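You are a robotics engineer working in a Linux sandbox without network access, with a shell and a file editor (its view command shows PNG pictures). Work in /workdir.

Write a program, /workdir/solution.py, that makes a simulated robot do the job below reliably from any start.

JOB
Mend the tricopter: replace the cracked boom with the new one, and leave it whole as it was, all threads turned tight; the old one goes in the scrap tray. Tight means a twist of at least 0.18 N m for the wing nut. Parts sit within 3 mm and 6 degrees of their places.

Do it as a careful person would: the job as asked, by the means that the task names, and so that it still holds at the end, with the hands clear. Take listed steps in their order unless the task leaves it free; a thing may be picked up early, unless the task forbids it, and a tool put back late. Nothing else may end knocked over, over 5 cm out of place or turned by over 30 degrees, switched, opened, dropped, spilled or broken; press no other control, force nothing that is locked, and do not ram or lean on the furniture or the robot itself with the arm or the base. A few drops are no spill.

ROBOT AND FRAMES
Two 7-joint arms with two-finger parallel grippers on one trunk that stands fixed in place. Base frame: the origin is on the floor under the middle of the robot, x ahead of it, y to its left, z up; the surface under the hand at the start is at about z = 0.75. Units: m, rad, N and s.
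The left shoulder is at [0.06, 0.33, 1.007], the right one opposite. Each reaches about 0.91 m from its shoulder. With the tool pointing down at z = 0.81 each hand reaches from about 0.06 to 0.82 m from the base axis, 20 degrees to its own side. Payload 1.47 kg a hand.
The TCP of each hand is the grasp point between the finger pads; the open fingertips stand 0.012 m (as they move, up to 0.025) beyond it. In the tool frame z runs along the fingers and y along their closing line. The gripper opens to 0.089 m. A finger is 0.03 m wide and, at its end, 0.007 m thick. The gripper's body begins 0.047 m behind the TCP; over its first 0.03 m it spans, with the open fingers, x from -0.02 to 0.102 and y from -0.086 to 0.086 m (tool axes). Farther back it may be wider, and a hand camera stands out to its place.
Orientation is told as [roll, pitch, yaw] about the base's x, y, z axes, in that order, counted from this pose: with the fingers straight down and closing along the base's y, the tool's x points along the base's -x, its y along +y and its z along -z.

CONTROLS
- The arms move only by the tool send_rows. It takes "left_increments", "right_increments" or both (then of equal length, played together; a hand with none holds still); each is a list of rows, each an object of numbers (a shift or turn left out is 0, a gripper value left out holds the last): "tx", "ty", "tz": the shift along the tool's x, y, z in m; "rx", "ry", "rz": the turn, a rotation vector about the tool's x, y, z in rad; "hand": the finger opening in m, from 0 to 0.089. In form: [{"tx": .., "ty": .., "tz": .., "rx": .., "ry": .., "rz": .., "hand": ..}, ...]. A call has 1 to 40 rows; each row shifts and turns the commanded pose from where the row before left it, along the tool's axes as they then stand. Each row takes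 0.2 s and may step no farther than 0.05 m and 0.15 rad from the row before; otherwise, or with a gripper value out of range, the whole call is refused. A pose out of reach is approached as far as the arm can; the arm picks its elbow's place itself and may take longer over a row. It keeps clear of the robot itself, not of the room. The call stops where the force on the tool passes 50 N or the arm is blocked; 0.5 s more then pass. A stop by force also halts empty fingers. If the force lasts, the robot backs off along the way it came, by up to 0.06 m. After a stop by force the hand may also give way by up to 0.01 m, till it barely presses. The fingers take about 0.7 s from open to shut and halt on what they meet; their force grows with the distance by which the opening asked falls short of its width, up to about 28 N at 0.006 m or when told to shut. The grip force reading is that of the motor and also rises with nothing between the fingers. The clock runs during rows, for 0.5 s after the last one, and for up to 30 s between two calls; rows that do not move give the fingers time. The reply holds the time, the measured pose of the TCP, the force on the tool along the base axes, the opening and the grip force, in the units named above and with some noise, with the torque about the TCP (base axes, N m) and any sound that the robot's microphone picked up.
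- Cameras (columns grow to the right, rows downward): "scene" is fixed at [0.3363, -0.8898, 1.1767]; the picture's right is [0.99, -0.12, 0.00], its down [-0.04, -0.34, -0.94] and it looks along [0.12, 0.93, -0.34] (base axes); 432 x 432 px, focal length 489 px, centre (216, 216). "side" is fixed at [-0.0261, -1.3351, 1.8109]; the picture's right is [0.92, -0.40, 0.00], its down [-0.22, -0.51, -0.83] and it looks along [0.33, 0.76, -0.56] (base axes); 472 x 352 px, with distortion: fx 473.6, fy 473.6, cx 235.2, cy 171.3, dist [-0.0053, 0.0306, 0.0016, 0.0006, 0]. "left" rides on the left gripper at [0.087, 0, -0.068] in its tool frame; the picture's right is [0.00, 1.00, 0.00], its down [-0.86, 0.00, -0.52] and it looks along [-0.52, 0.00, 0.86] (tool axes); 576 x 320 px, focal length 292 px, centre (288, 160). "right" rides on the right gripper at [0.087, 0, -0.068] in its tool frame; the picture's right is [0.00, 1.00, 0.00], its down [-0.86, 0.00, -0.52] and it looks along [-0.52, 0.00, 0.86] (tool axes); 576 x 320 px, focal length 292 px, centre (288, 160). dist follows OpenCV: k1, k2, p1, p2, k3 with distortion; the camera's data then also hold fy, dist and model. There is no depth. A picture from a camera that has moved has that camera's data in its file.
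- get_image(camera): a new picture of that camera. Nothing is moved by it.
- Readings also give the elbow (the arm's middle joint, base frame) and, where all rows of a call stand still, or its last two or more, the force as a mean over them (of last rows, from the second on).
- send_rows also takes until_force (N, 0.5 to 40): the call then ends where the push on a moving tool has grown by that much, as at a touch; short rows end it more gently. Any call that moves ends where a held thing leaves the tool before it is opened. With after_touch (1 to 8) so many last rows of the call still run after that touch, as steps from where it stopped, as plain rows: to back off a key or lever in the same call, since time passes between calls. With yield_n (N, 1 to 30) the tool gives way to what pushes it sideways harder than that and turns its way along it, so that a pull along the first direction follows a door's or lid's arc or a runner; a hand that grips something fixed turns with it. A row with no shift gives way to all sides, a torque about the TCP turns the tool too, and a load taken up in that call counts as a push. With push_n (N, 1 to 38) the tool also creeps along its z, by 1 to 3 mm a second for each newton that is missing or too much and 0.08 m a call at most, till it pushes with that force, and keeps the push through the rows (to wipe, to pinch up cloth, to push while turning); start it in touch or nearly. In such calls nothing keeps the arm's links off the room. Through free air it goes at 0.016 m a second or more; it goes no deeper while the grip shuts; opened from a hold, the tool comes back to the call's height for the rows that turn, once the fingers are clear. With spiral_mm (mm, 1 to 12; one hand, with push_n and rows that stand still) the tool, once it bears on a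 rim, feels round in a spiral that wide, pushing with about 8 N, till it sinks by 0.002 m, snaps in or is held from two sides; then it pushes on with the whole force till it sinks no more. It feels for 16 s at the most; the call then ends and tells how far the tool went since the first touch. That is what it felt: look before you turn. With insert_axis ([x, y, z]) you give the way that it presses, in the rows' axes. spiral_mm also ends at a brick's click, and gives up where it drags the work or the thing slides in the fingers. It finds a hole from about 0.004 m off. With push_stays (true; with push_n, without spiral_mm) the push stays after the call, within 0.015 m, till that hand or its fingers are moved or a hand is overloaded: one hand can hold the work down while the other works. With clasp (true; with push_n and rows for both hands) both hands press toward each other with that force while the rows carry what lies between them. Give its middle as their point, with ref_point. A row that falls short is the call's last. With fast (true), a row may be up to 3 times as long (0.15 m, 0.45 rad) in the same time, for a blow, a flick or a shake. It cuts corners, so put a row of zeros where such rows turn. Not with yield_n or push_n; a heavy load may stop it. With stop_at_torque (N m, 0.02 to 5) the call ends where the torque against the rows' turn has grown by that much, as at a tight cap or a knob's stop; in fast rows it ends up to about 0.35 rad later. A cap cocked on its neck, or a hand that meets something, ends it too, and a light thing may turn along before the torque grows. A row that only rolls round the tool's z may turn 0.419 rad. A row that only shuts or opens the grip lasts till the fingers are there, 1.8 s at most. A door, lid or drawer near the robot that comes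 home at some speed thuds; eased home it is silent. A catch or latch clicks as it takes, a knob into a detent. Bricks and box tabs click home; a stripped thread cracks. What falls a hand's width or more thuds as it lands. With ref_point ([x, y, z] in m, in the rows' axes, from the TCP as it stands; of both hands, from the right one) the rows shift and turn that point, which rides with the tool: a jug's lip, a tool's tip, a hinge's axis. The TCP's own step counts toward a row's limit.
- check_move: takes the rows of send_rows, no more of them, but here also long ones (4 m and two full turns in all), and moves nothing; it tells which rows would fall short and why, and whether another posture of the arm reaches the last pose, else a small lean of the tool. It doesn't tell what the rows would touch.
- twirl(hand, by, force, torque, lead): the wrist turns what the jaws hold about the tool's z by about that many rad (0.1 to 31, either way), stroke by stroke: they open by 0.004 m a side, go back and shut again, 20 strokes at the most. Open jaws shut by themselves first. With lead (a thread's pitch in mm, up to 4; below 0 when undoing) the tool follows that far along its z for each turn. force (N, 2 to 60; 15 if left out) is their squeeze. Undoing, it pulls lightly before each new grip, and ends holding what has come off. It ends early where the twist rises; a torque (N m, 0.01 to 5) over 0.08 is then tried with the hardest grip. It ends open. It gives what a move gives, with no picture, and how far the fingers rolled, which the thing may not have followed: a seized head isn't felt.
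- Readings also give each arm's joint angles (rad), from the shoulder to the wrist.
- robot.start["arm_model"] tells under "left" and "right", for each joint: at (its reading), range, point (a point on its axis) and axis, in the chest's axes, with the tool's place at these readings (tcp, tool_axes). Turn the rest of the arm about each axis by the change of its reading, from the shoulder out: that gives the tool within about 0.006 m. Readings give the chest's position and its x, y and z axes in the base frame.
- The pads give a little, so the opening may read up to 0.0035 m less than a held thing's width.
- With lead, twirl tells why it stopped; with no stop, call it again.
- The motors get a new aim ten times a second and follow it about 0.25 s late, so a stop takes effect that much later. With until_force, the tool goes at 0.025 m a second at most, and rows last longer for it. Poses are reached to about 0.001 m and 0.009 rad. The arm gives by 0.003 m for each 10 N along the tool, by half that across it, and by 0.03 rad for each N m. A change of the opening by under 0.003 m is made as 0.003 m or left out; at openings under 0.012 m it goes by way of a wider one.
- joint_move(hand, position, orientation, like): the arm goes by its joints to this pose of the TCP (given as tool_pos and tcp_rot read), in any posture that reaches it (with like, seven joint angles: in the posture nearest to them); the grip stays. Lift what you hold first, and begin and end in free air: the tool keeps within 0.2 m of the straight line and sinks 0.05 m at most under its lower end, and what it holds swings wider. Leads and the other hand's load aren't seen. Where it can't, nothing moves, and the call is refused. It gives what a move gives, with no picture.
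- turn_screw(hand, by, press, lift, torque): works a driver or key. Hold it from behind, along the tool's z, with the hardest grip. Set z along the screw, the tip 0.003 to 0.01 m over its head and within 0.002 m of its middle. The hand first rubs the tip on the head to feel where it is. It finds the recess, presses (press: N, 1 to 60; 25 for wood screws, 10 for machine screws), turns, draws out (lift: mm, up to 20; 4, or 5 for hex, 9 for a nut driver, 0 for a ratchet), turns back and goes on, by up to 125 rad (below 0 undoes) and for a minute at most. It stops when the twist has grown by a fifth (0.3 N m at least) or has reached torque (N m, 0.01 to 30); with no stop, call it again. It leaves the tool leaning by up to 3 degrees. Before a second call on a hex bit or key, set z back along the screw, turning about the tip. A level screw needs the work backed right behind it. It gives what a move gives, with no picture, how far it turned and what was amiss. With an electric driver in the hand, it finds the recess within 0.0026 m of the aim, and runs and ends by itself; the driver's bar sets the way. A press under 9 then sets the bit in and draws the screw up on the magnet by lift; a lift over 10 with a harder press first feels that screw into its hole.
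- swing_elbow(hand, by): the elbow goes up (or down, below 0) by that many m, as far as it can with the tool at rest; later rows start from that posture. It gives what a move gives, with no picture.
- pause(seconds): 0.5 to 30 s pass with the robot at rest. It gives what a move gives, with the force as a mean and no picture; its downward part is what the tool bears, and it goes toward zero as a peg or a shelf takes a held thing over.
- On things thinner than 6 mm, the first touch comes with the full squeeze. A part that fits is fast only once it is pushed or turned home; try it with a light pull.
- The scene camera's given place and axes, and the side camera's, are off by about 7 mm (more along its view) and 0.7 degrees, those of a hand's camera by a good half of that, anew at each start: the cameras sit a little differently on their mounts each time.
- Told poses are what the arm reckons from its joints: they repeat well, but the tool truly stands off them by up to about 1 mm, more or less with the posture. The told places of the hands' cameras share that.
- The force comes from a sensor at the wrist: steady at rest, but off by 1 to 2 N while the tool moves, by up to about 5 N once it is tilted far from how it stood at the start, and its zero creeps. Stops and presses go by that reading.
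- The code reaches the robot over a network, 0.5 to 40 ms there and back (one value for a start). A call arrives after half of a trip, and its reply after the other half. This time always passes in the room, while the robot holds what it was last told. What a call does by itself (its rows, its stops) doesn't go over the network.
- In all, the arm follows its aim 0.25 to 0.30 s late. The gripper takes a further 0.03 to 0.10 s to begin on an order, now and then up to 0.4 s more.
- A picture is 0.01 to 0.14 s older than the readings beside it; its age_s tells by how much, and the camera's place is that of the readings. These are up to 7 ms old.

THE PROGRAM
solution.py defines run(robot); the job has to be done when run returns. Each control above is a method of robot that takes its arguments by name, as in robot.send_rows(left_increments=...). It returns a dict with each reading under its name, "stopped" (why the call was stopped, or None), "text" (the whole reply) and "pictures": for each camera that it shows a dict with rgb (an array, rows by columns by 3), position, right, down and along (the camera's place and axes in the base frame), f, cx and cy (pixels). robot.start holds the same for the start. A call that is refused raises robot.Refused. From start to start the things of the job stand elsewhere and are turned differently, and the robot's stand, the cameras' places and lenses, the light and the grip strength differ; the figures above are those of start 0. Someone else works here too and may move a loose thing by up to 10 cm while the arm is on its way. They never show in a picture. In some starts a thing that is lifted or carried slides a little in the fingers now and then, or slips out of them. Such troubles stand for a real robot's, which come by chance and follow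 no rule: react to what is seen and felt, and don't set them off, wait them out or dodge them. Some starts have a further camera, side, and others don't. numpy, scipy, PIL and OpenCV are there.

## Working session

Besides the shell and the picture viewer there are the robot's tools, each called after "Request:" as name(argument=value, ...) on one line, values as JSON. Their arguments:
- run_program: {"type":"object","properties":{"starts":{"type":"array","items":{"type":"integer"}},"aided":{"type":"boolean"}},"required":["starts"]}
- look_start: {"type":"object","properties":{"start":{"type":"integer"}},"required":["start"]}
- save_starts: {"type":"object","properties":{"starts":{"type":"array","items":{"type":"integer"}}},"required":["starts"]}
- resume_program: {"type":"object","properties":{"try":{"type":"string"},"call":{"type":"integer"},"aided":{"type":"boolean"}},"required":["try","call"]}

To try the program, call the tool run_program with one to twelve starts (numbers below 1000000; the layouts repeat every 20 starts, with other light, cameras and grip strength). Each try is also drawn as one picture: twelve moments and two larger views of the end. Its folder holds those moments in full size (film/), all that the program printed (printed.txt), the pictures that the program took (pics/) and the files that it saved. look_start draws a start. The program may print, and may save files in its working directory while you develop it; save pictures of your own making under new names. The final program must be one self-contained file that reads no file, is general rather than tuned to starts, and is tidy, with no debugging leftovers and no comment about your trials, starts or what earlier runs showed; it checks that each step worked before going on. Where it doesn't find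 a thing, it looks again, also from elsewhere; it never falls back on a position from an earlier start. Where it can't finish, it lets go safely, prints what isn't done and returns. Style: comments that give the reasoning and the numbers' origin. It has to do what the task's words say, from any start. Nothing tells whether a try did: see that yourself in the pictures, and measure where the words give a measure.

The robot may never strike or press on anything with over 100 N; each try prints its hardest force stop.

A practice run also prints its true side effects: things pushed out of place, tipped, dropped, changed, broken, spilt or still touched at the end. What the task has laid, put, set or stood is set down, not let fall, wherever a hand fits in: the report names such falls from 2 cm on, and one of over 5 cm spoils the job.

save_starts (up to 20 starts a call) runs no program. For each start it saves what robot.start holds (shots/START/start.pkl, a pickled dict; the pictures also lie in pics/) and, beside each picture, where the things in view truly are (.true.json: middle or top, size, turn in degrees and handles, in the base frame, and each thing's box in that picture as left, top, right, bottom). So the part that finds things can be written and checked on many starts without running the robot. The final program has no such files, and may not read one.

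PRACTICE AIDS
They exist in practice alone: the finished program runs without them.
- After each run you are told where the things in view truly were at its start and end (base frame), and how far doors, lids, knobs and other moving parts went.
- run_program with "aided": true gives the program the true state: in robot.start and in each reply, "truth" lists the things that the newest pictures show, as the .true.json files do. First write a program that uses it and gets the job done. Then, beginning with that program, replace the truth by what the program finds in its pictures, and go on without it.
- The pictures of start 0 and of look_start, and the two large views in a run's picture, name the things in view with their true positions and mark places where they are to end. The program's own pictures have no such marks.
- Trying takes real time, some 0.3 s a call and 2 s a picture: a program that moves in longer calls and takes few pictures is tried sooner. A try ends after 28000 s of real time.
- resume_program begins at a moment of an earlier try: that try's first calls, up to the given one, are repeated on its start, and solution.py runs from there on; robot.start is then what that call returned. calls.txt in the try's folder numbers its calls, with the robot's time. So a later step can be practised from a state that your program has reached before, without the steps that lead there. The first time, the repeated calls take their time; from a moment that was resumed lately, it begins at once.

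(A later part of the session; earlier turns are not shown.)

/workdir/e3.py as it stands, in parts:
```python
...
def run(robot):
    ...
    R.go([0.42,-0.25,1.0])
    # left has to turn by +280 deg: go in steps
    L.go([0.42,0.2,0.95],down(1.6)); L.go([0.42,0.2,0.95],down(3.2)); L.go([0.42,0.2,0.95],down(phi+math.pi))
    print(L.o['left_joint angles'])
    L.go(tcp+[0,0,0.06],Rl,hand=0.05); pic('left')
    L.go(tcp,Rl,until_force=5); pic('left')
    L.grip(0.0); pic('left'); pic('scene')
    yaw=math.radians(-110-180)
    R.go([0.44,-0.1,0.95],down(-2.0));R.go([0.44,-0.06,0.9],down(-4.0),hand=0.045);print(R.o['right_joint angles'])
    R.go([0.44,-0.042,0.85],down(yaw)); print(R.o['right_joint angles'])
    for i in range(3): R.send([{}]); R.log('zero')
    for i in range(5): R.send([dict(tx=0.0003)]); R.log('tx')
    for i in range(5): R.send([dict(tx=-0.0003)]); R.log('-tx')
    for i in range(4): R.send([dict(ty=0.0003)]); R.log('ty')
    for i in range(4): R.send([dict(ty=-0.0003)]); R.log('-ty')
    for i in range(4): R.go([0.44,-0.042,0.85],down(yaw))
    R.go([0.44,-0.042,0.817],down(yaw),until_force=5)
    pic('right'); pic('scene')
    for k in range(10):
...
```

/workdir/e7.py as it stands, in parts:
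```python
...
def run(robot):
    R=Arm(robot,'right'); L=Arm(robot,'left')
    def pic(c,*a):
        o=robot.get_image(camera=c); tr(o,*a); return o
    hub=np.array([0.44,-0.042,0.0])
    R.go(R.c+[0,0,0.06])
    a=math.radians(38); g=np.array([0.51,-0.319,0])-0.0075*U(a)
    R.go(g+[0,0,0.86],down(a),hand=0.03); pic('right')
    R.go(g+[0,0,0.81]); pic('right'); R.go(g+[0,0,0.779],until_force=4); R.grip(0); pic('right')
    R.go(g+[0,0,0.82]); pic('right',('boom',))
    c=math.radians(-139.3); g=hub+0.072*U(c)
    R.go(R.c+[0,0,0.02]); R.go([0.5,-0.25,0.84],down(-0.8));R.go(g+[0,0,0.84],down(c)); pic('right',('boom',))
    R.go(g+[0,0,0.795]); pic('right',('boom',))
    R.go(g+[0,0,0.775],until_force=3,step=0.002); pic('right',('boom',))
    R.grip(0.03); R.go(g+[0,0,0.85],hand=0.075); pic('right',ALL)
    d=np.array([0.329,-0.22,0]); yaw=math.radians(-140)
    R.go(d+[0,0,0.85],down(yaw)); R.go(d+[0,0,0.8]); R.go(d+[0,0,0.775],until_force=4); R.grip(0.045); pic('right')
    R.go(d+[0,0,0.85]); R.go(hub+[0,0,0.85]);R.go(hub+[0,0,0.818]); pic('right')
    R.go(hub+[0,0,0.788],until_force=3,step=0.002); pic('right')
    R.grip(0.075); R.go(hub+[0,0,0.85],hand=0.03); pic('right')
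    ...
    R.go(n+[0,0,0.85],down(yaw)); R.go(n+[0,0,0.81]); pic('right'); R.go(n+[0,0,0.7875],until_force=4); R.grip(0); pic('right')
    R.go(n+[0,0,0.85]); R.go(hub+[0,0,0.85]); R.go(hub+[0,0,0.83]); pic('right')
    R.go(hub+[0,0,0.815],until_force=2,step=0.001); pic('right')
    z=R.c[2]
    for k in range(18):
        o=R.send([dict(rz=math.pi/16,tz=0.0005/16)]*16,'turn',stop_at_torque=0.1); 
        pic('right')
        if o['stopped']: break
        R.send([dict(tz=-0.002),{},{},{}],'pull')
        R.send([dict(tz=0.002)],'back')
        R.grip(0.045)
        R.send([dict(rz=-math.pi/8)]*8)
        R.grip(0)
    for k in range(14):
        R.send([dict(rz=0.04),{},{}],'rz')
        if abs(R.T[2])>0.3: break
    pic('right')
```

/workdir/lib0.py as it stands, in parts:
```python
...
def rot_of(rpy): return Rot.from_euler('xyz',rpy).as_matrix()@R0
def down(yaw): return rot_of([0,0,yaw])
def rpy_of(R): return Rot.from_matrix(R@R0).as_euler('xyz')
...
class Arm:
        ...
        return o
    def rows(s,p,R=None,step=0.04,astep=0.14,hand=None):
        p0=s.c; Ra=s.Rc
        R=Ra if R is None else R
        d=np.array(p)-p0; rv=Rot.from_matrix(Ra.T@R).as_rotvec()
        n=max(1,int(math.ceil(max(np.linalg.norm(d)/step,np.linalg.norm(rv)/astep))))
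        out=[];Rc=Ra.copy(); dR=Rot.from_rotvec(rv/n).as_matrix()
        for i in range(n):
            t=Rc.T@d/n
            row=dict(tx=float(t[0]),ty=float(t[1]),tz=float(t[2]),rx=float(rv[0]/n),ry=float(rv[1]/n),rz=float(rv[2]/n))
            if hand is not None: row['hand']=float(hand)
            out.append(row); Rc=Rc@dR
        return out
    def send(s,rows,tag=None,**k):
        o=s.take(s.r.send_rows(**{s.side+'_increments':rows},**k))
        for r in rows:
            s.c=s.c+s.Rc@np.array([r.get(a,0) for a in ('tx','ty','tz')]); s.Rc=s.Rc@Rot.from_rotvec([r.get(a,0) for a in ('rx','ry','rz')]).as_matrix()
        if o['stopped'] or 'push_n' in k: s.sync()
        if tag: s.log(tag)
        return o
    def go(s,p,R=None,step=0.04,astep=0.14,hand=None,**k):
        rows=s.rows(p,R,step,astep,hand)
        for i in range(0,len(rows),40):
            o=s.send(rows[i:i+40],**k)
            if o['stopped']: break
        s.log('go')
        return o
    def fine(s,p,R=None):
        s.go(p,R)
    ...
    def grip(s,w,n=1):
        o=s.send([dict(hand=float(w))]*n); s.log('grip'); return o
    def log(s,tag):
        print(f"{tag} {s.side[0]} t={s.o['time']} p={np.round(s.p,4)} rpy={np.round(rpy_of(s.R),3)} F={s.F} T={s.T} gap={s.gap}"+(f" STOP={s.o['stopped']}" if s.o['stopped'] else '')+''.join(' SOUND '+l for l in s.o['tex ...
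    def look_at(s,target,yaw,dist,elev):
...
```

```bash
cd /workdir; cut -c1-200 runs/008_start0/printed.txt | sed 's/STOP=stopped in//; s/(right hand)//' | grep -v '^grip\|^back' | awk 'NR>8' | head -110
```

```text
     boom [0.51, -0.318, 0.815] 38.0 0 [0.79, 0.839] | boom [0.515, -0.068, 0.774] -20.0 0 [0.75, 0.798] | boom [0.426, 0.037, 0.774] 99.0 0 [0.75, 0.798]
go r t=240.3 p=[ 0.5031 -0.3232  0.8409] rpy=[-0.002  0.002  0.66 ] F=[ 0.3 -0.1 -0.7] T=[0.01 0.05 0.01] gap=0.012
go r t=243.9 p=[ 0.4994 -0.2569  0.8405] rpy=[-0.003 -0.002 -0.642] F=[ 0.  -0.1 -0.6] T=[0.02 0.02 0.  ] gap=0.012
go r t=244.6 p=[ 0.4994 -0.2569  0.8405] rpy=[-0.003 -0.002 -0.642] F=[ 0.  -0.5 -0.4] T=[0.09 0.02 0.  ] gap=0.012
     boom [0.506, -0.261, 0.834] -37.0 0 [0.81, 0.859] | boom [0.515, -0.068, 0.774] -20.0 0 [0.75, 0.798] | boom [0.426, 0.037, 0.774] 99.0 0 [0.75, 0.798]
go r t=245.5 p=[ 0.4979 -0.256   0.8164] rpy=[-0.01   0.    -0.635] F=[ 0.3 -0.3 -0.4] T=[0.04 0.06 0.  ] gap=0.012
     boom [0.504, -0.261, 0.81] -36.0 0 [0.786, 0.835] | boom [0.515, -0.068, 0.774] -20.0 0 [0.75, 0.798] | boom [0.426, 0.037, 0.774] 99.0 0 [0.75, 0.798]
go r t=247.5 p=[ 0.4982 -0.2563  0.8085] rpy=[-0.009  0.    -0.635] F=[ 0.6 -0.2  0.3] T=[0.05 0.07 0.01] gap=0.012  row 7 : the force on the tool changed by as much as was 
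     boom [0.505, -0.261, 0.802] -37.0 0 [0.778, 0.826] | boom [0.515, -0.068, 0.774] -20.0 0 [0.75, 0.798] | boom [0.426, 0.037, 0.774] 99.0 0 [0.75, 0.798]
go r t=249.7 p=[ 0.4972 -0.2558  0.8083] rpy=[-0.009  0.002 -0.635] F=[ 0.2 -0.3  0.1] T=[0.04 0.03 0.02] gap=0.0743
      hub [0.412, -0.032, 0.769] -109.0 0 [0.75, 0.788] | boom [0.489, -0.273, 0.785] -53.0 70 [0.748, 0.821] | boom [0.515, -0.068, 0.774] -20.0 0 [0.75, 0.798] | boom [0.426, 0.037, 0.774] 99.0 0 [0
go r t=250.4 p=[ 0.4973 -0.2558  0.8083] rpy=[-0.009  0.002 -0.635] F=[-0.1 -0.2 -0.2] T=[0.03 0.   0.02] gap=0.0743
go r t=251.9 p=[ 0.4979 -0.2529  0.7651] rpy=[-0.002 -0.003 -0.622] F=[-1.  -0.3 12.5] T=[ 0.09  0.19 -0.14] gap=0.0797
go r t=252.5 p=[ 0.498  -0.253   0.7679] rpy=[-0.002 -0.002 -0.622] F=[-1.3 -0.5  6.9] T=[0.04 0.15 0.01] gap=0.0724  row 1 : the force on the tool changed by as much as was
      hub [0.412, -0.032, 0.769] -109.0 0 [0.75, 0.788] | disc [0.33, -0.22, 0.756] -109.0 0 [0.75, 0.762] |  nut [0.465, -0.186, 0.757] 128.0 119 [0.745, 0.769]
go r t=255.1 p=[ 0.4288 -0.2395  0.7989] rpy=[-0.002  0.    -0.616] F=[ 0.2 -0.1 -0.2] T=[0.01 0.03 0.  ] gap=0.0452  row 3 : the held thing left the tool; the commanded pos
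go r t=255.9 p=[ 0.4284 -0.2363  0.799 ] rpy=[-0.002  0.002 -0.605] F=[ 0.2 -0.3  0.1] T=[0.03 0.03 0.01] gap=0.0452
go r t=257.1 p=[ 0.4293 -0.2345  0.773 ] rpy=[ 0.     0.    -0.595] F=[ 0.8 -1.3 13.3] T=[-0.04 -0.05  0.04] gap=0.0463
      hub [0.412, -0.032, 0.769] -109.0 0 [0.75, 0.788] | disc [0.328, -0.222, 0.756] -106.0 0 [0.75, 0.762] |  nut [0.465, -0.186, 0.757] 128.0 119 [0.745, 0.769]
go r t=257.8 p=[ 0.4293 -0.2337  0.7737] rpy=[ 0.    -0.002 -0.595] F=[0.3 0.7 1.8] T=[ 0.07  0.07 -0.02] gap=0.0448  row 1 : the force on the tool changed by as much as was
      hub [0.412, -0.032, 0.769] -109.0 0 [0.75, 0.788] | disc [0.328, -0.222, 0.756] -106.0 0 [0.75, 0.762] |  nut [0.465, -0.186, 0.757] 128.0 119 [0.745, 0.769]
go r t=260.0 p=[ 0.4296 -0.2308  0.7747] rpy=[ 0.    -0.004 -0.59 ] F=[ 2.4 -0.6  2.4] T=[0.02 0.07 0.01] gap=0.0377
      hub [0.412, -0.032, 0.769] -109.0 0 [0.75, 0.788] | disc [0.327, -0.223, 0.756] -106.0 0 [0.75, 0.762] |  nut [0.465, -0.185, 0.757] 128.0 119 [0.745, 0.769]
go r t=260.7 p=[ 0.4295 -0.2309  0.7746] rpy=[ 0.002 -0.002 -0.59 ] F=[0.7 1.2 2.6] T=[ 0.05  0.07 -0.03] gap=0.0377
go r t=261.6 p=[ 0.4298 -0.2308  0.7746] rpy=[-0.002  0.002 -0.59 ] F=[-4.3 -0.2  6.2] T=[-0.01 -0.03 -0.04] gap=0.0377  row 1 : the force on the tool passed its limit at 78
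      hub [0.412, -0.032, 0.769] -109.0 0 [0.75, 0.788] | disc [0.327, -0.223, 0.756] -106.0 0 [0.75, 0.762] |  nut [0.465, -0.185, 0.757] 128.0 119 [0.745, 0.769]
go r t=262.4 p=[ 0.43   -0.2308  0.7747] rpy=[-0.002  0.    -0.585] F=[-1.8 -2.1  4.6] T=[ 0.05 -0.02 -0.04] gap=0.0377
      hub [0.412, -0.032, 0.769] -109.0 0 [0.75, 0.788] | disc [0.327, -0.223, 0.756] -106.0 0 [0.75, 0.762] |  nut [0.465, -0.185, 0.757] 128.0 119 [0.745, 0.769]
go r t=264.2 p=[ 0.4304 -0.2299  0.8368] rpy=[-0.001  0.004 -0.581] F=[ 0.2 -0.2  0.2] T=[ 0.02  0.05 -0.01] gap=0.0  row 2 : the held thing left the tool; the commanded pos
go r t=265.0 p=[ 0.4312 -0.2158  0.8378] rpy=[-0.001  0.002 -0.581] F=[ 0.2 -0.2  0.2] T=[0.04 0.03 0.  ] gap=0.0
go r t=265.8 p=[ 0.4301 -0.2159  0.8318] rpy=[-0.002  0.004 -0.573] F=[0.2 0.  0.5] T=[-0.01  0.02  0.01] gap=0.0
      hub [0.412, -0.032, 0.769] -109.0 0 [0.75, 0.788] | disc [0.327, -0.223, 0.756] -106.0 0 [0.75, 0.762] |  nut [0.465, -0.185, 0.757] 128.0 119 [0.745, 0.769]
go r t=269.5 p=[ 0.4289 -0.2161  0.8163] rpy=[-0.007  0.008 -0.564] F=[ 0.  -0.4 -0.1] T=[0.04 0.   0.  ] gap=0.0
      hub [0.412, -0.032, 0.769] -109.0 0 [0.75, 0.788] | disc [0.327, -0.223, 0.756] -106.0 0 [0.75, 0.762] |  nut [0.465, -0.185, 0.757] 128.0 119 [0.745, 0.769]
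turn r t=270.2 p=[ 0.4288 -0.2161  0.8164] rpy=[-0.005  0.011 -0.564] F=[ 0.1 -0.3  0.2] T=[0.04 0.01 0.01] gap=0.0
      hub [0.412, -0.032, 0.769] -109.0 0 [0.75, 0.788] | disc [0.327, -0.223, 0.756] -106.0 0 [0.75, 0.762] |  nut [0.465, -0.185, 0.757] 128.0 119 [0.745, 0.769]
pull r t=271.6 p=[ 0.4286 -0.2157  0.8184] rpy=[-0.007  0.011 -0.564] F=[ 0.09 -0.31 -0.02] T=[0.08 0.   0.01] gap=0.0
turn r t=280.4 p=[ 0.4284 -0.2151  0.8165] rpy=[-0.014  0.01  -0.562] F=[ 0.2 -0.3 -0.2] T=[0.04 0.03 0.  ] gap=0.0
      hub [0.412, -0.032, 0.769] -109.0 0 [0.75, 0.788] | disc [0.327, -0.223, 0.756] -106.0 0 [0.75, 0.762] |  nut [0.465, -0.185, 0.757] 128.0 119 [0.745, 0.769]
pull r t=281.8 p=[ 0.4286 -0.2154  0.8184] rpy=[-0.014  0.01  -0.558] F=[ 0.15 -0.29  0.01] T=[0.03 0.04 0.01] gap=0.0
turn r t=291.1 p=[ 0.4284 -0.2159  0.8168] rpy=[-0.009  0.011 -0.562] F=[ 0.3 -0.4 -0.2] T=[0.05 0.04 0.  ] gap=0.0
      hub [0.412, -0.032, 0.769] -109.0 0 [0.75, 0.788] | disc [0.327, -0.223, 0.756] -106.0 0 [0.75, 0.762] |  nut [0.465, -0.185, 0.757] 128.0 119 [0.745, 0.769]
pull r t=292.4 p=[ 0.4281 -0.2156  0.8188] rpy=[-0.011  0.011 -0.562] F=[ 0.19 -0.21 -0.1 ] T=[ 0.05  0.04 -0.01] gap=0.0
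turn r t=301.4 p=[ 0.4284 -0.2152  0.8162] rpy=[-0.011  0.01  -0.562] F=[ 0.3 -0.2  0. ] T=[0.04 0.04 0.  ] gap=0.0
      hub [0.412, -0.032, 0.769] -109.0 0 [0.75, 0.788] | disc [0.327, -0.223, 0.756] -106.0 0 [0.75, 0.762] |  nut [0.465, -0.185, 0.757] 128.0 119 [0.745, 0.769]
pull r t=302.8 p=[ 0.4285 -0.2155  0.8184] rpy=[-0.01   0.012 -0.56 ] F=[ 0.27 -0.21 -0.08] T=[0.03 0.02 0.01] gap=0.0
turn r t=311.7 p=[ 0.4285 -0.2149  0.8159] rpy=[-0.011  0.012 -0.567] F=[ 0.4 -0.1  0.1] T=[0.01 0.06 0.  ] gap=0.0
      hub [0.412, -0.032, 0.769] -109.0 0 [0.75, 0.788] | disc [0.327, -0.223, 0.756] -106.0 0 [0.75, 0.762] |  nut [0.465, -0.185, 0.757] 128.0 119 [0.745, 0.769]
pull r t=313.1 p=[ 0.4284 -0.2158  0.8185] rpy=[-0.009  0.014 -0.564] F=[ 0.07 -0.11 -0.1 ] T=[0.   0.02 0.  ] gap=0.0
turn r t=322.8 p=[ 0.4288 -0.2151  0.8161] rpy=[-0.009  0.011 -0.564] F=[ 0.5 -0.2 -0.3] T=[0.02 0.08 0.01] gap=0.0
      hub [0.412, -0.032, 0.769] -109.0 0 [0.75, 0.788] | disc [0.327, -0.223, 0.756] -106.0 0 [0.75, 0.762] |  nut [0.465, -0.185, 0.757] 128.0 119 [0.745, 0.769]
pull r t=324.1 p=[ 0.4288 -0.2152  0.8182] rpy=[-0.009  0.012 -0.562] F=[ 0.21 -0.12 -0.12] T=[-0.01  0.04 -0.01] gap=0.0
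turn r t=333.0 p=[ 0.4283 -0.2154  0.8163] rpy=[-0.008  0.012 -0.564] F=[ 0.3 -0.2  0.1] T=[0.03 0.05 0.  ] gap=0.0
      hub [0.412, -0.032, 0.769] -109.0 0 [0.75, 0.788] | disc [0.327, -0.223, 0.756] -106.0 0 [0.75, 0.762] |  nut [0.465, -0.185, 0.757] 128.0 119 [0.745, 0.769]
pull r t=334.3 p=[ 0.4283 -0.2156  0.8182] rpy=[-0.009  0.014 -0.56 ] F=[ 0.27 -0.12 -0.14] T=[0.03 0.05 0.01] gap=0.0
turn r t=343.3 p=[ 0.4289 -0.2153  0.8166] rpy=[-0.012  0.009 -0.565] F=[ 0.3 -0.1 -0.3] T=[0.   0.03 0.01] gap=0.0
      hub [0.412, -0.032, 0.769] -109.0 0 [0.75, 0.788] | disc [0.327, -0.223, 0.756] -106.0 0 [0.75, 0.762] |  nut [0.465, -0.185, 0.757] 128.0 119 [0.745, 0.769]
pull r t=344.7 p=[ 0.4284 -0.2159  0.8185] rpy=[-0.01   0.012 -0.563] F=[ 0.27 -0.15 -0.1 ] T=[-0.01  0.05  0.  ] gap=0.0
turn r t=353.7 p=[ 0.4288 -0.2156  0.8166] rpy=[-0.01   0.009 -0.566] F=[ 0.2 -0.1 -0.2] T=[0.01 0.05 0.01] gap=0.0
      hub [0.412, -0.032, 0.769] -109.0 0 [0.75, 0.788] | disc [0.327, -0.223, 0.756] -106.0 0 [0.75, 0.762] |  nut [0.465, -0.185, 0.757] 128.0 119 [0.745, 0.769]
pull r t=355.0 p=[ 0.429  -0.2154  0.8187] rpy=[-0.009  0.01  -0.562] F=[ 0.14 -0.1  -0.27] T=[0.   0.03 0.02] gap=0.0
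turn r t=364.1 p=[ 0.4287 -0.2152  0.8168] rpy=[-0.009  0.01  -0.565] F=[ 0.4  0.  -0.1] T=[-0.01  0.05  0.01] gap=0.0
      hub [0.412, -0.032, 0.769] -109.0 0 [0.75, 0.788] | disc [0.327, -0.223, 0.756] -106.0 0 [0.75, 0.762] |  nut [0.465, -0.185, 0.757] 128.0 119 [0.745, 0.769]
pull r t=365.5 p=[ 0.4288 -0.215   0.8184] rpy=[-0.009  0.012 -0.562] F=[ 0.16 -0.07 -0.32] T=[-0.02 -0.01  0.  ] gap=0.0
turn r t=374.5 p=[ 0.429  -0.2151  0.8166] rpy=[-0.011  0.009 -0.564] F=[ 0.3  0.2 -0.1] T=[-0.03  0.03  0.  ] gap=0.0
      hub [0.412, -0.032, 0.769] -109.0 0 [0.75, 0.788] | disc [0.327, -0.223, 0.756] -106.0 0 [0.75, 0.762] |  nut [0.465, -0.185, 0.757] 128.0 119 [0.745, 0.769]
pull r t=375.8 p=[ 0.429  -0.2155  0.8183] rpy=[-0.011  0.011 -0.561] F=[ 0.27 -0.05 -0.21] T=[0.01 0.05 0.  ] gap=0.0
turn r t=385.2 p=[ 0.429  -0.2151  0.8165] rpy=[-0.011  0.011 -0.56 ] F=[ 0.4  0.  -0.3] T=[0.   0.05 0.  ] gap=0.0
      hub [0.412, -0.032, 0.769] -109.0 0 [0.75, 0.788] | disc [0.327, -0.223, 0.756] -106.0 0 [0.75, 0.762] |  nut [0.465, -0.185, 0.757] 128.0 119 [0.745, 0.769]
pull r t=386.5 p=[ 0.429  -0.2151  0.8186] rpy=[-0.011  0.009 -0.56 ] F=[ 0.24 -0.08 -0.24] T=[0.01 0.03 0.  ] gap=0.0
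turn r t=395.4 p=[ 0.4282 -0.2156  0.8166] rpy=[-0.009  0.012 -0.565] F=[ 0.   0.1 -0.3] T=[-0.01  0.01  0.02] gap=0.0
      hub [0.412, -0.032, 0.769] -109.0 0 [0.75, 0.788] | disc [0.327, -0.223, 0.756] -106.0 0 [0.75, 0.762] |  nut [0.465, -0.185, 0.757] 128.0 119 [0.745, 0.769]
pull r t=396.7 p=[ 0.4286 -0.2154  0.8189] rpy=[-0.009  0.014 -0.562] F=[ 0.21  0.08 -0.23] T=[-0.04  0.02  0.  ] gap=0.0
turn r t=405.7 p=[ 0.4285 -0.2152  0.8165] rpy=[-0.009  0.01  -0.566] F=[ 0.5  0.3 -0.1] T=[-0.04  0.08 -0.01] gap=0.0
      hub [0.412, -0.032, 0.769] -109.0 0 [0.75, 0.788] | disc [0.327, -0.223, 0.756] -106.0 0 [0.75, 0.762] |  nut [0.465, -0.185, 0.757] 128.0 119 [0.745, 0.769]
pull r t=407.1 p=[ 0.4286 -0.2152  0.8182] rpy=[-0.009  0.012 -0.564] F=[ 0.15  0.   -0.2 ] T=[-0.02  0.01  0.01] gap=0.0
turn r t=416.1 p=[ 0.4284 -0.2152  0.8167] rpy=[-0.007  0.01  -0.565] F=[ 0.4 -0.1 -0.4] T=[0.02 0.05 0.01] gap=0.0
      hub [0.412, -0.032, 0.769] -109.0 0 [0.75, 0.788] | disc [0.327, -0.223, 0.756] -106.0 0 [0.75, 0.762] |  nut [0.465, -0.185, 0.757] 128.0 119 [0.745, 0.769]
pull r t=417.4 p=[ 0.4283 -0.2155  0.8187] rpy=[-0.007  0.012 -0.562] F=[ 0.21 -0.03 -0.31] T=[0.   0.01 0.01] gap=0.0
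turn r t=426.4 p=[ 0.4284 -0.215   0.8167] rpy=[-0.009  0.01  -0.564] F=[ 0.3 -0.1 -0.3] T=[-0.01  0.05  0.  ] gap=0.0
      hub [0.412, -0.032, 0.769] -109.0 0 [0.75, 0.788] | disc [0.327, -0.223, 0.756] -106.0 0 [0.75, 0.762] |  nut [0.465, -0.185, 0.757] 128.0 119 [0.745, 0.769]
pull r t=427.8 p=[ 0.4286 -0.2152  0.8184] rpy=[-0.009  0.012 -0.56 ] F=[ 0.36 -0.11 -0.23] T=[0.02 0.07 0.  ] gap=0.0
turn r t=437.2 p=[ 0.4286 -0.215   0.817 ] rpy=[-0.007  0.01  -0.564] F=[ 0.2 -0.2 -0.3] T=[0.04 0.03 0.01] gap=0.0
      hub [0.412, -0.032, 0.769] -109.0 0 [0.75, 0.788] | disc [0.327, -0.223, 0.756] -106.0 0 [0.75, 0.762] |  nut [0.465, -0.185, 0.757] 128.0 119 [0.745, 0.769]
pull r t=438.5 p=[ 0.4284 -0.2149  0.8184] rpy=[-0.007  0.01  -0.56 ] F=[ 0.25 -0.14 -0.2 ] T=[0.01 0.07 0.02] gap=0.0
turn r t=447.6 p=[ 0.4283 -0.2155  0.8164] rpy=[-0.007  0.011 -0.56 ] F=[ 0.3 -0.3 -0.3] T=[0.04 0.06 0.  ] gap=0.0
      hub [0.412, -0.032, 0.769] -109.0 0 [0.75, 0.788] | disc [0.327, -0.223, 0.756] -106.0 0 [0.75, 0.762] |  nut [0.465, -0.185, 0.757] 128.0 119 [0.745, 0.769]
pull r t=448.9 p=[ 0.4284 -0.2156  0.8184] rpy=[-0.009  0.012 -0.559] F=[ 0.27 -0.13 -0.27] T=[0.   0.08 0.  ] gap=0.0
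rz r t=455.1 p=[ 0.4289 -0.2152  0.8166] rpy=[ 0.011 -0.007  2.539] F=[ 0.12 -0.09 -0.23] T=[0.   0.01 0.01] gap=0.0
rz r t=456.3 p=[ 0.4289 -0.2152  0.8166] rpy=[ 0.01  -0.007  2.499] F=[ 0.32  0.08 -0.28] T=[-0.03  0.06  0.01] gap=0.0
rz r t=457.4 p=[ 0.429  -0.2152  0.8166] rpy=[ 0.011 -0.007  2.456] F=[ 0.26 -0.07 -0.32] T=[0.   0.03 0.02] gap=0.0
rz r t=458.6 p=[ 0.429  -0.2151  0.8166] rpy=[ 0.01  -0.007  2.421] F=[ 0.21 -0.21 -0.31] T=[-0.01  0.05  0.  ] gap=0.0
rz r t=459.7 p=[ 0.429  -0.2152  0.8166] rpy=[ 0.01  -0.007  2.38 ] F=[ 0.18 -0.07 -0.23] T=[-0.02  0.01  0.01] gap=0.0
rz r t=460.8 p=[ 0.429  -0.2151  0.8166] rpy=[ 0.011 -0.007  2.337] F=[ 0.17 -0.08 -0.23] T=[0.03 0.06 0.01] gap=0.0
rz r t=461.9 p=[ 0.429  -0.2151  0.8166] rpy=[ 0.011 -0.007  2.297] F=[ 0.21 -0.04 -0.24] T=[-0.04  0.01  0.01] gap=0.0
rz r t=463.1 p=[ 0.429  -0.2151  0.8166] rpy=[ 0.01  -0.007  2.262] F=[ 0.28 -0.06 -0.22] T=[0.   0.   0.01] gap=0.0
rz r t=464.2 p=[ 0.429  -0.2151  0.8166] rpy=[ 0.011 -0.007  2.217] F=[ 0.19 -0.09 -0.22] T=[0.01 0.   0.02] gap=0.0
rz r t=465.4 p=[ 0.429  -0.2151  0.8166] rpy=[ 0.011 -0.007  2.178] F=[ 0.26 -0.1  -0.23] T=[-0.01  0.08  0.01] gap=0.0
rz r t=466.5 p=[ 0.429  -0.2151  0.8166] rpy=[ 0.011 -0.007  2.143] F=[ 0.15 -0.22 -0.13] T=[0.03 0.   0.01] gap=0.0
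rz r t=467.6 p=[ 0.429  -0.2151  0.8166] rpy=[ 0.011 -0.007  2.103] F=[ 0.25 -0.01 -0.12] T=[0.01 0.04 0.02] gap=0.0
rz r t=468.7 p=[ 0.429  -0.2151  0.8166] rpy=[ 0.01  -0.007  2.057] F=[ 0.25 -0.09 -0.27] T=[-0.02  0.06  0.01] gap=0.0
rz r t=469.9 p=[ 0.429  -0.2151  0.8166] rpy=[ 0.01  -0.007  2.023] F=[ 0.21 -0.13 -0.23] T=[-0.01  0.06  0.01] gap=0.0
      hub [0.412, -0.032, 0.769] -109.0 0 [0.75, 0.788] | disc [0.327, -0.223, 0.756] -106.0 0 [0.75, 0.762] |  nut [0.465, -0.185, 0.757] 128.0 119 [0.745, 0.769]
```

```bash
cd /workdir; python3 - <<'E'
s=open('lib0.py').read()
old=s[s.index("    def rows(s,p"):s.index("    def send(s")]
new='''    def rows(s,p,R=None,step=0.04,astep=0.14,hand=None):
        p0=s.c; Ra=s.Rc
        R=Ra if R is None else R
        p=np.array(p,float)
        e0=rpy_of(Ra); e1=rpy_of(R)
        sy=0.33 if s.side=='left' else -0.33; sg=1 if s.side=='left' else -1
        az=lambda q: math.atan2(q[1]-sy,q[0]-0.06)
        dy=(e1[2]-e0[2]+math.pi)%(2*math.pi)-math.pi
        q7=s.o[s.side+'_joint angles'][6]
        f=lambda d: abs(q7+sg*(d-az(p)+az(p0)))
        if abs(dy)>0.05: dy=min([dy,dy-2*math.pi,dy+2*math.pi],key=lambda d:f(d)+(0 if d==dy else 0.3))
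        de=e1-e0; de[2]=dy
        n=max(1,int(math.ceil(max(np.linalg.norm(p-p0)/step,np.linalg.norm(de)/astep))))
        out=[];Rc=Ra.copy()
        for i in range(n):
            t=Rc.T@(p-p0)/n; Rn=rot_of(e0+de*(i+1)/n); rv=Rot.from_matrix(Rc.T@Rn).as_rotvec()
            row=dict(tx=float(t[0]),ty=float(t[1]),tz=float(t[2]),rx=float(rv[0]),ry=float(rv[1]),rz=float(rv[2]))
            if hand is not None: row['hand']=float(hand)
            out.append(row); Rc=Rn
        return out
'''
s=s.replace(old,new)
s=s.replace("""        if tag: s.log(tag)
""","""        if tag: s.log(tag)
        if np.linalg.norm(s.p-s.c)>0.005 or Rot.from_matrix(s.Rc.T@s.R).magnitude()>0.06:
            print(o['text']); raise RuntimeError('short')
""")
s=s.replace("""        s.log('go')
        return o
    def fine""","""        if k or o['stopped']: s.log('go')
        return o
    def fine""")
s=s.replace("""STOP={s.o['stopped']}""","""STOP={s.o['stopped'][11:70]}""")
s=s.replace("o=s.send([dict(hand=float(w))]*n); s.log('grip'); return o","o=s.send([dict(hand=float(w))]*n); return o")
open('lib0.py','w').write(s)
s=open('e7.py').read()
s=s.replace("    R.go(R.c+[0,0,0.06])\n","    print(R.o['right_joint angles'])\n    R.go(R.c+[0,0,0.06]); R.go(R.c,down(-3.0))\n")
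s=s.replace("R.go([0.5,-0.25,0.84],down(-0.8));","")
s=s.replace("""        R.send([dict(tz=-0.002),{},{},{}],'pull')
        R.send([dict(tz=0.002)],'back')
""","""        if k<3:
            R.send([dict(tz=-0.002),{},{},{}],'pull')
            R.send([dict(tz=0.002)],'back')
""")
s=s.replace("""        pic('right')
        if o['stopped']""","""        if k<3 or o['stopped']: pic('right')
        if o['stopped']""")
open('e7.py','w').write(s)
E
cat lib0.py e7.py > solution.py
```

```text
(no output)
```

Request:
resume_program(try="007_start0", call=239, aided=true)

```text
start 0: the program crashed; ended at 367 s after 91 calls; force stops 0; side effects: tri boom3 is still touched; picture: runs/009_start0/film.png
truly, at the start (base frame, m): tricopter hub middle [0.412, -0.032, 0.769], turned -110.0 degrees; boom middle [0.51, -0.319, 0.774], turned 38.0 degrees; boom middle [0.515, -0.068, 0.774], turned -20.0 degrees; boom middle [0.425, 0.036, 0.774], turned 100.0 degrees; clamp disc middle [0.44, -0.042, 0.774], turned -110.0 degrees; wing nut middle [0.44, -0.042, 0.791], turned -110.0 degrees; cracked boom middle [0.379, -0.093, 0.774], turned -140.0 degrees; tri scrap top [0.623, 0.141, 0.754], turned 94.0 degrees; scrap tray middle [0.623, 0.141, 0.765], turned 94.0 degrees; leaflet middle [0.85, 0.128, 0.883], turned -81.0 degrees
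truly, at the end (base frame, m): tricopter hub middle [0.412, -0.032, 0.769], turned -109.0 degrees; boom middle [0.38, -0.093, 0.774], turned -140.0 degrees; boom middle [0.515, -0.068, 0.774], turned -20.0 degrees; boom middle [0.426, 0.037, 0.774], turned 99.0 degrees; clamp disc middle [0.44, -0.041, 0.774], turned -107.0 degrees; wing nut middle [0.464, -0.187, 0.757], turned 126.0 degrees; cracked boom middle [0.453, -0.185, 0.761], turned -60.0 degrees; tri scrap top [0.623, 0.141, 0.754], turned 94.0 degrees; scrap tray middle [0.623, 0.141, 0.765], turned 94.0 degrees; leaflet middle [0.85, 0.128, 0.883], turned -81.0 degrees
  0.8147] rpy=[-0.     0.004  1.218] F=[-0.1  0.1  0.1] T=[-0.02  0.   -0.01] gap=0.0
      hub [0.412, -0.032, 0.769] -109.0 0 [0.75, 0.788] | disc [0.44, -0.041, 0.774] -108.0 0 [0.768, 0.78] |  nut [0.464, -0.187, 0.757] 126.0 119 [0.745, 0.769]
pull r t=313.0 p=[ 0.4408 -0.0414  0.8168] rpy=[-0.002  0.003  1.222] F=[ 0.07 -0.11 -0.11] T=[-0.01  0.02 -0.01] gap=0.0
back r t=313.8 p=[ 0.4408 -0.0415  0.8144] rpy=[-0.     0.003  1.22 ] F=[ 0.  -0.1  0. ] T=[0.02 0.01 0.01] gap=0.0
turn r t=321.9 p=[ 0.4401 -0.042   0.8154] rpy=[0.    0.002 1.224] F=[ 0.  -0.1  0.2] T=[0.02 0.03 0.03] gap=0.0
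turn r t=330.1 p=[ 0.4407 -0.0416  0.8153] rpy=[-0.001  0.007  1.222] F=[ 0.4 -0.2 -0.3] T=[ 0.03  0.05 -0.01] gap=0.0
turn r t=338.4 p=[ 0.4408 -0.0416  0.8148] rpy=[-0.002  0.004  1.218] F=[ 0.2 -0.2 -0.3] T=[0.02 0.04 0.02] gap=0.0
turn r t=347.0 p=[ 0.4413 -0.0418  0.8149] rpy=[0.002 0.003 1.22 ] F=[ 0.2 -0.1 -0.1] T=[0.02 0.03 0.01] gap=0.0
turn r t=355.1 p=[ 0.4409 -0.0415  0.8145] rpy=[0.002 0.004 1.224] F=[ 0.5  0.1 -0.3] T=[-0.02  0.06  0.01] gap=0.0
turn r t=363.6 p=[ 0.4402 -0.0416  0.8146] rpy=[-0.     0.003  1.22 ] F=[ 0.1 -0.1 -0.5] T=[0.01 0.01 0.01] gap=0.0
time: 366.9
left_tool_pos: [0.4154, 0.0969, 0.7945]
left_tcp_rot: [0.002, -0.501, -1.4]
left_wrist_force: [0.0, 0.7, 0.2]
left_wrist_torque: [-0.03, 0.0, -0.02]
left_finger_gap: 0.028
left_gripper_force: 27.7
left_joint angles: [0.815, 0.115, -0.295, 2.541, 1.243, 0.433, 1.127]
left_elbow: [0.1292, 0.2798, 1.2919]
right_tool_pos: [0.4412, -0.0412, 0.8154]
right_tcp_rot: [0.0, -0.002, -1.918]
right_wrist_force: [0.1, 0.0, 0.0]
right_wrist_torque: [0.01, 0.04, 0.03]
right_finger_gap: 0.0448
right_gripper_force: 0.1
right_joint angles: [2.573, -0.873, -1.778, 2.119, -1.016, 1.084, 0.106]
right_elbow: [0.2829, -0.4111, 1.1869]
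right joints allow a turn about the tool's z of: [3.316, -3.316]
chest position: [0.0, 0.0001, 1.0072]
chest axes: [[1.0, 0.0, 0.0], [0.0, 1.0, 0.0], [0.0, 0.0, 1.0]]
Traceback (most recent call last):
  File "solution.py", line 109, in run
    R.send([dict(rz=-math.pi/8)]*8)
    ~~~~~~^^^^^^^^^^^^^^^^^^^^^^^^^
  File "solution.py", line 47, in send
    print(o['text']); raise RuntimeError('short')
                      ^^^^^^^^^^^^^^^^^^^^^^^^^^^
RuntimeError: short
```

```bash
cd /workdir; cut -c1-190 runs/009_start0/printed.txt | head -48
```

```text
[1.967, 0.822, -1.234, 2.22, 1.119, 0.499, 3.014]
      hub [0.412, -0.032, 0.769] -109.0 0 [0.75, 0.788] | disc [0.33, -0.22, 0.756] -109.0 0 [0.75, 0.762] |  nut [0.464, -0.187, 0.757] 126.0 119 [0.745, 0.769]
      hub [0.412, -0.032, 0.769] -109.0 0 [0.75, 0.788] | disc [0.33, -0.22, 0.756] -109.0 0 [0.75, 0.762] |  nut [0.464, -0.187, 0.757] 126.0 119 [0.745, 0.769]
go r t=244.5 p=[ 0.5031 -0.323   0.78  ] rpy=[0.    0.    0.667] F=[ 0.2 -0.4  0. ] T=[0.05 0.03 0.01] gap=0.0295
      hub [0.412, -0.032, 0.769] -109.0 0 [0.75, 0.788] | disc [0.33, -0.22, 0.756] -109.0 0 [0.75, 0.762] |  nut [0.464, -0.187, 0.757] 126.0 119 [0.745, 0.769]
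     boom [0.509, -0.318, 0.815] 37.0 0 [0.791, 0.839] | boom [0.515, -0.068, 0.774] -20.0 0 [0.75, 0.798] | boom [0.426, 0.037, 0.774] 99.0 0 [0.75, 0.798]
     boom [0.378, -0.093, 0.835] -139.0 4 [0.806, 0.863] | boom [0.515, -0.068, 0.774] -20.0 0 [0.75, 0.798] | boom [0.426, 0.037, 0.774] 99.0 0 [0.75, 0.798]
     boom [0.378, -0.094, 0.789] -140.0 4 [0.761, 0.818] | boom [0.515, -0.068, 0.774] -20.0 0 [0.75, 0.798] | boom [0.426, 0.037, 0.774] 99.0 0 [0.75, 0.798]
go r t=256.0 p=[ 0.3849 -0.0882  0.7833] rpy=[ 0.002 -0.002 -2.435] F=[-0.1 -0.4 -0.6] T=[ 0.06 -0.02  0.01] gap=0.012 STOP=row 9 (right hand): the force on the tool changed by as muc
     boom [0.378, -0.094, 0.777] -140.0 3 [0.75, 0.805] | boom [0.515, -0.068, 0.774] -20.0 0 [0.75, 0.798] | boom [0.426, 0.037, 0.774] 99.0 0 [0.75, 0.798]
      hub [0.412, -0.032, 0.769] -109.0 0 [0.75, 0.788] | boom [0.379, -0.093, 0.776] -139.0 2 [0.75, 0.802] | boom [0.515, -0.068, 0.774] -20.0 0 [0.75, 0.798] | boom [0.426, 0.037, 0.774] 
go r t=261.9 p=[ 0.3293 -0.2203  0.7753] rpy=[ 0.002  0.    -2.438] F=[ 0.2 -0.3  0. ] T=[0.05 0.04 0.02] gap=0.0756
      hub [0.412, -0.032, 0.769] -109.0 0 [0.75, 0.788] | disc [0.33, -0.22, 0.756] -109.0 0 [0.75, 0.762] |  nut [0.464, -0.187, 0.757] 126.0 119 [0.745, 0.769]
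      hub [0.412, -0.032, 0.769] -109.0 0 [0.75, 0.788] | disc [0.44, -0.042, 0.799] -109.0 0 [0.793, 0.806] |  nut [0.464, -0.187, 0.757] 126.0 119 [0.745, 0.769]
go r t=271.5 p=[ 0.4404 -0.0425  0.7935] rpy=[-0.003  0.003 -2.443] F=[0.1 0.  0. ] T=[0.01 0.03 0.02] gap=0.056 STOP=row 14 (right hand): the force on the tool changed by as mu
      hub [0.412, -0.032, 0.769] -109.0 0 [0.75, 0.788] | disc [0.441, -0.042, 0.774] -109.0 0 [0.768, 0.78] |  nut [0.464, -0.187, 0.757] 126.0 119 [0.745, 0.769]
      hub [0.412, -0.032, 0.769] -109.0 0 [0.75, 0.788] | disc [0.441, -0.042, 0.774] -109.0 0 [0.768, 0.78] |  nut [0.464, -0.187, 0.757] 126.0 119 [0.745, 0.769]
      hub [0.412, -0.032, 0.769] -108.0 0 [0.75, 0.788] | disc [0.44, -0.042, 0.774] -109.0 0 [0.768, 0.78] |  nut [0.464, -0.187, 0.757] 126.0 119 [0.745, 0.769]
go r t=277.1 p=[ 0.4295 -0.1986  0.7947] rpy=[ 0.005 -0.002 -1.915] F=[-1.2 -0.1  2.1] T=[ 0.   -0.02  0.  ] gap=0.0293 STOP=row 1 (right hand): the force on the tool changed by as muc
      hub [0.412, -0.032, 0.769] -108.0 0 [0.75, 0.788] | disc [0.44, -0.042, 0.774] -109.0 0 [0.768, 0.78] |  nut [0.464, -0.187, 0.757] 126.0 119 [0.745, 0.769]
      hub [0.412, -0.032, 0.769] -109.0 0 [0.75, 0.788] | disc [0.44, -0.042, 0.774] -109.0 0 [0.768, 0.78] |  nut [0.464, -0.187, 0.757] 126.0 119 [0.745, 0.769]
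go r t=286.6 p=[ 0.4414 -0.0412  0.8152] rpy=[ 0.002 -0.005 -1.92 ] F=[ 0.1 -0.4  0.1] T=[0.05 0.01 0.  ] gap=0.0
      hub [0.412, -0.032, 0.769] -109.0 0 [0.75, 0.788] | disc [0.44, -0.042, 0.774] -109.0 0 [0.768, 0.78] |  nut [0.464, -0.187, 0.757] 126.0 119 [0.745, 0.769]
turn r t=291.1 p=[ 0.4405 -0.0412  0.8147] rpy=[0.002 0.002 1.223] F=[ 0.  -0.1  0. ] T=[0.01 0.01 0.02] gap=0.0
      hub [0.412, -0.032, 0.769] -109.0 0 [0.75, 0.788] | disc [0.44, -0.041, 0.774] -108.0 0 [0.768, 0.78] |  nut [0.464, -0.187, 0.757] 126.0 119 [0.745, 0.769]
pull r t=292.5 p=[ 0.4405 -0.0411  0.8166] rpy=[0.002 0.002 1.223] F=[ 0.19 -0.21 -0.08] T=[0.02 0.05 0.  ] gap=0.0
back r t=293.2 p=[ 0.4404 -0.0411  0.8144] rpy=[0.002 0.002 1.223] F=[ 0.2 -0.2 -0.1] T=[0.02 0.04 0.01] gap=0.0
turn r t=301.3 p=[ 0.4404 -0.0414  0.8146] rpy=[0.003 0.004 1.22 ] F=[ 0.2 -0.2 -0.2] T=[0.03 0.02 0.  ] gap=0.0
      hub [0.412, -0.032, 0.769] -109.0 0 [0.75, 0.788] | disc [0.44, -0.041, 0.774] -108.0 0 [0.768, 0.78] |  nut [0.464, -0.187, 0.757] 126.0 119 [0.745, 0.769]
pull r t=302.7 p=[ 0.4405 -0.0415  0.8167] rpy=[0.002 0.002 1.223] F=[ 0.18 -0.2  -0.11] T=[0.04 0.03 0.02] gap=0.0
back r t=303.4 p=[ 0.4406 -0.0414  0.8144] rpy=[0.002 0.002 1.223] F=[-0.1 -0.2 -0.1] T=[ 0.03 -0.02 -0.01] gap=0.0
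turn r t=311.7 p=[ 0.4406 -0.0417  0.8147] rpy=[-0.     0.004  1.218] F=[-0.1  0.1  0.1] T=[-0.02  0.   -0.01] gap=0.0
      hub [0.412, -0.032, 0.769] -109.0 0 [0.75, 0.788] | disc [0.44, -0.041, 0.774] -108.0 0 [0.768, 0.78] |  nut [0.464, -0.187, 0.757] 126.0 119 [0.745, 0.769]
pull r t=313.0 p=[ 0.4408 -0.0414  0.8168] rpy=[-0.002  0.003  1.222] F=[ 0.07 -0.11 -0.11] T=[-0.01  0.02 -0.01] gap=0.0
back r t=313.8 p=[ 0.4408 -0.0415  0.8144] rpy=[-0.     0.003  1.22 ] F=[ 0.  -0.1  0. ] T=[0.02 0.01 0.01] gap=0.0
turn r t=321.9 p=[ 0.4401 -0.042   0.8154] rpy=[0.    0.002 1.224] F=[ 0.  -0.1  0.2] T=[0.02 0.03 0.03] gap=0.0
turn r t=330.1 p=[ 0.4407 -0.0416  0.8153] rpy=[-0.001  0.007  1.222] F=[ 0.4 -0.2 -0.3] T=[ 0.03  0.05 -0.01] gap=0.0
turn r t=338.4 p=[ 0.4408 -0.0416  0.8148] rpy=[-0.002  0.004  1.218] F=[ 0.2 -0.2 -0.3] T=[0.02 0.04 0.02] gap=0.0
turn r t=347.0 p=[ 0.4413 -0.0418  0.8149] rpy=[0.002 0.003 1.22 ] F=[ 0.2 -0.1 -0.1] T=[0.02 0.03 0.01] gap=0.0
turn r t=355.1 p=[ 0.4409 -0.0415  0.8145] rpy=[0.002 0.004 1.224] F=[ 0.5  0.1 -0.3] T=[-0.02  0.06  0.01] gap=0.0
turn r t=363.6 p=[ 0.4402 -0.0416  0.8146] rpy=[-0.     0.003  1.22 ] F=[ 0.1 -0.1 -0.5] T=[0.01 0.01 0.01] gap=0.0
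time: 366.9
left_tool_pos: [0.4154, 0.0969, 0.7945]
left_tcp_rot: [0.002, -0.501, -1.4]
left_wrist_force: [0.0, 0.7, 0.2]
left_wrist_torque: [-0.03, 0.0, -0.02]
left_finger_gap: 0.028
left_gripper_force: 27.7
```

View /workdir/runs/009_start0/film.png

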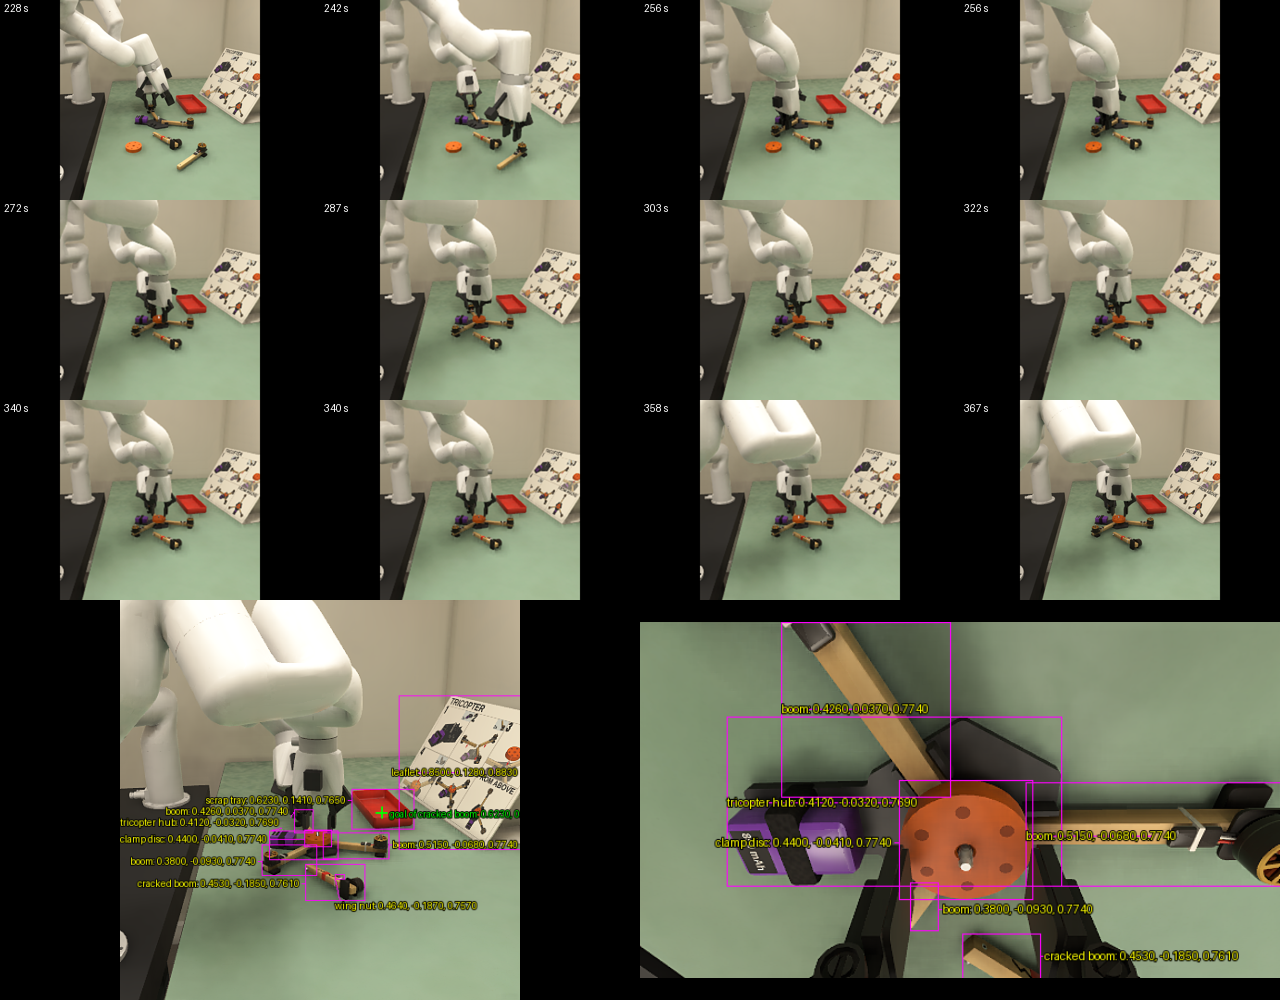

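```bash
cd /workdir; ls runs/009_start0/film runs/009_start0/pics | head -60 | tr '\n' ' '; sed -n '215,245p' runs/009_start0/calls.txt | tr '\n' ';'; echo;  sed -n '215,245p' runs/007_start0/calls.txt | tr '\n' ';'
```

```text
runs/009_start0/film: 00_228s.png 01_242s.png 02_256s.png 03_256s.png 04_272s.png 05_287s.png 06_303s.png 07_322s.png 08_340s.png 09_340s.png 10_358s.png 11_367s.png  runs/009_start0/pics: 281_right.json 281_right.png 283_right.json 283_right.png 286_right.json 286_right.png 288_right.json 288_right.png 291_right.json 291_right.png 293_right.json 293_right.png 296_right.json 296_right.png 299_right.json 299_right.png 304_right.json 304_right.png 308_right.json 308_right.png 311_right.json 311_right.png 314_right.json 314_right.png 317_right.json 317_right.png 320_right.json 320_right.png 324_right.json 324_right.png 327_right.json 327_right.png 329_right.json 329_right.png 336_right.json 336_right.png 344_right.json 344_right.png 215 204.7 s get_image;216 204.7 s get_image;217 205.4 s send_rows;218 205.4 s get_image;219 207.4 s send_rows;220 208.3 s send_rows;221 209.9 s send_rows;222 211.0 s send_rows;223 212.2 s send_rows;224 212.2 s get_image;225 213.1 s send_rows;226 215.1 s send_rows;227 215.8 s send_rows;228 215.8 s get_image;229 216.6 s send_rows;230 217.5 s send_rows;231 218.2 s send_rows;232 218.2 s get_image;233 219.8 s send_rows;234 222.8 s send_rows;235 224.4 s send_rows;236 224.4 s get_image;237 225.1 s send_rows;238 228.7 s send_rows;239 229.8 s send_rows;240 231.5 s send_rows;241 236.7 s send_rows;242 241.8 s send_rows;243 241.8 s get_image;244 242.7 s send_rows;245 242.7 s get_image;
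215 204.7 s get_image;216 204.7 s get_image;217 205.4 s send_rows;218 205.4 s get_image;219 207.4 s send_rows;220 208.3 s send_rows;221 209.9 s send_rows;222 211.0 s send_rows;223 212.2 s send_rows;224 212.2 s get_image;225 213.1 s send_rows;226 215.1 s send_rows;227 215.8 s send_rows;228 215.8 s get_image;229 216.6 s send_rows;230 217.5 s send_rows;231 218.2 s send_rows;232 218.2 s get_image;233 219.8 s send_rows;234 222.8 s send_rows;235 224.4 s send_rows;236 224.4 s get_image;237 225.1 s send_rows;238 228.7 s send_rows;239 229.4 s send_rows;240 229.4 s get_image;
```

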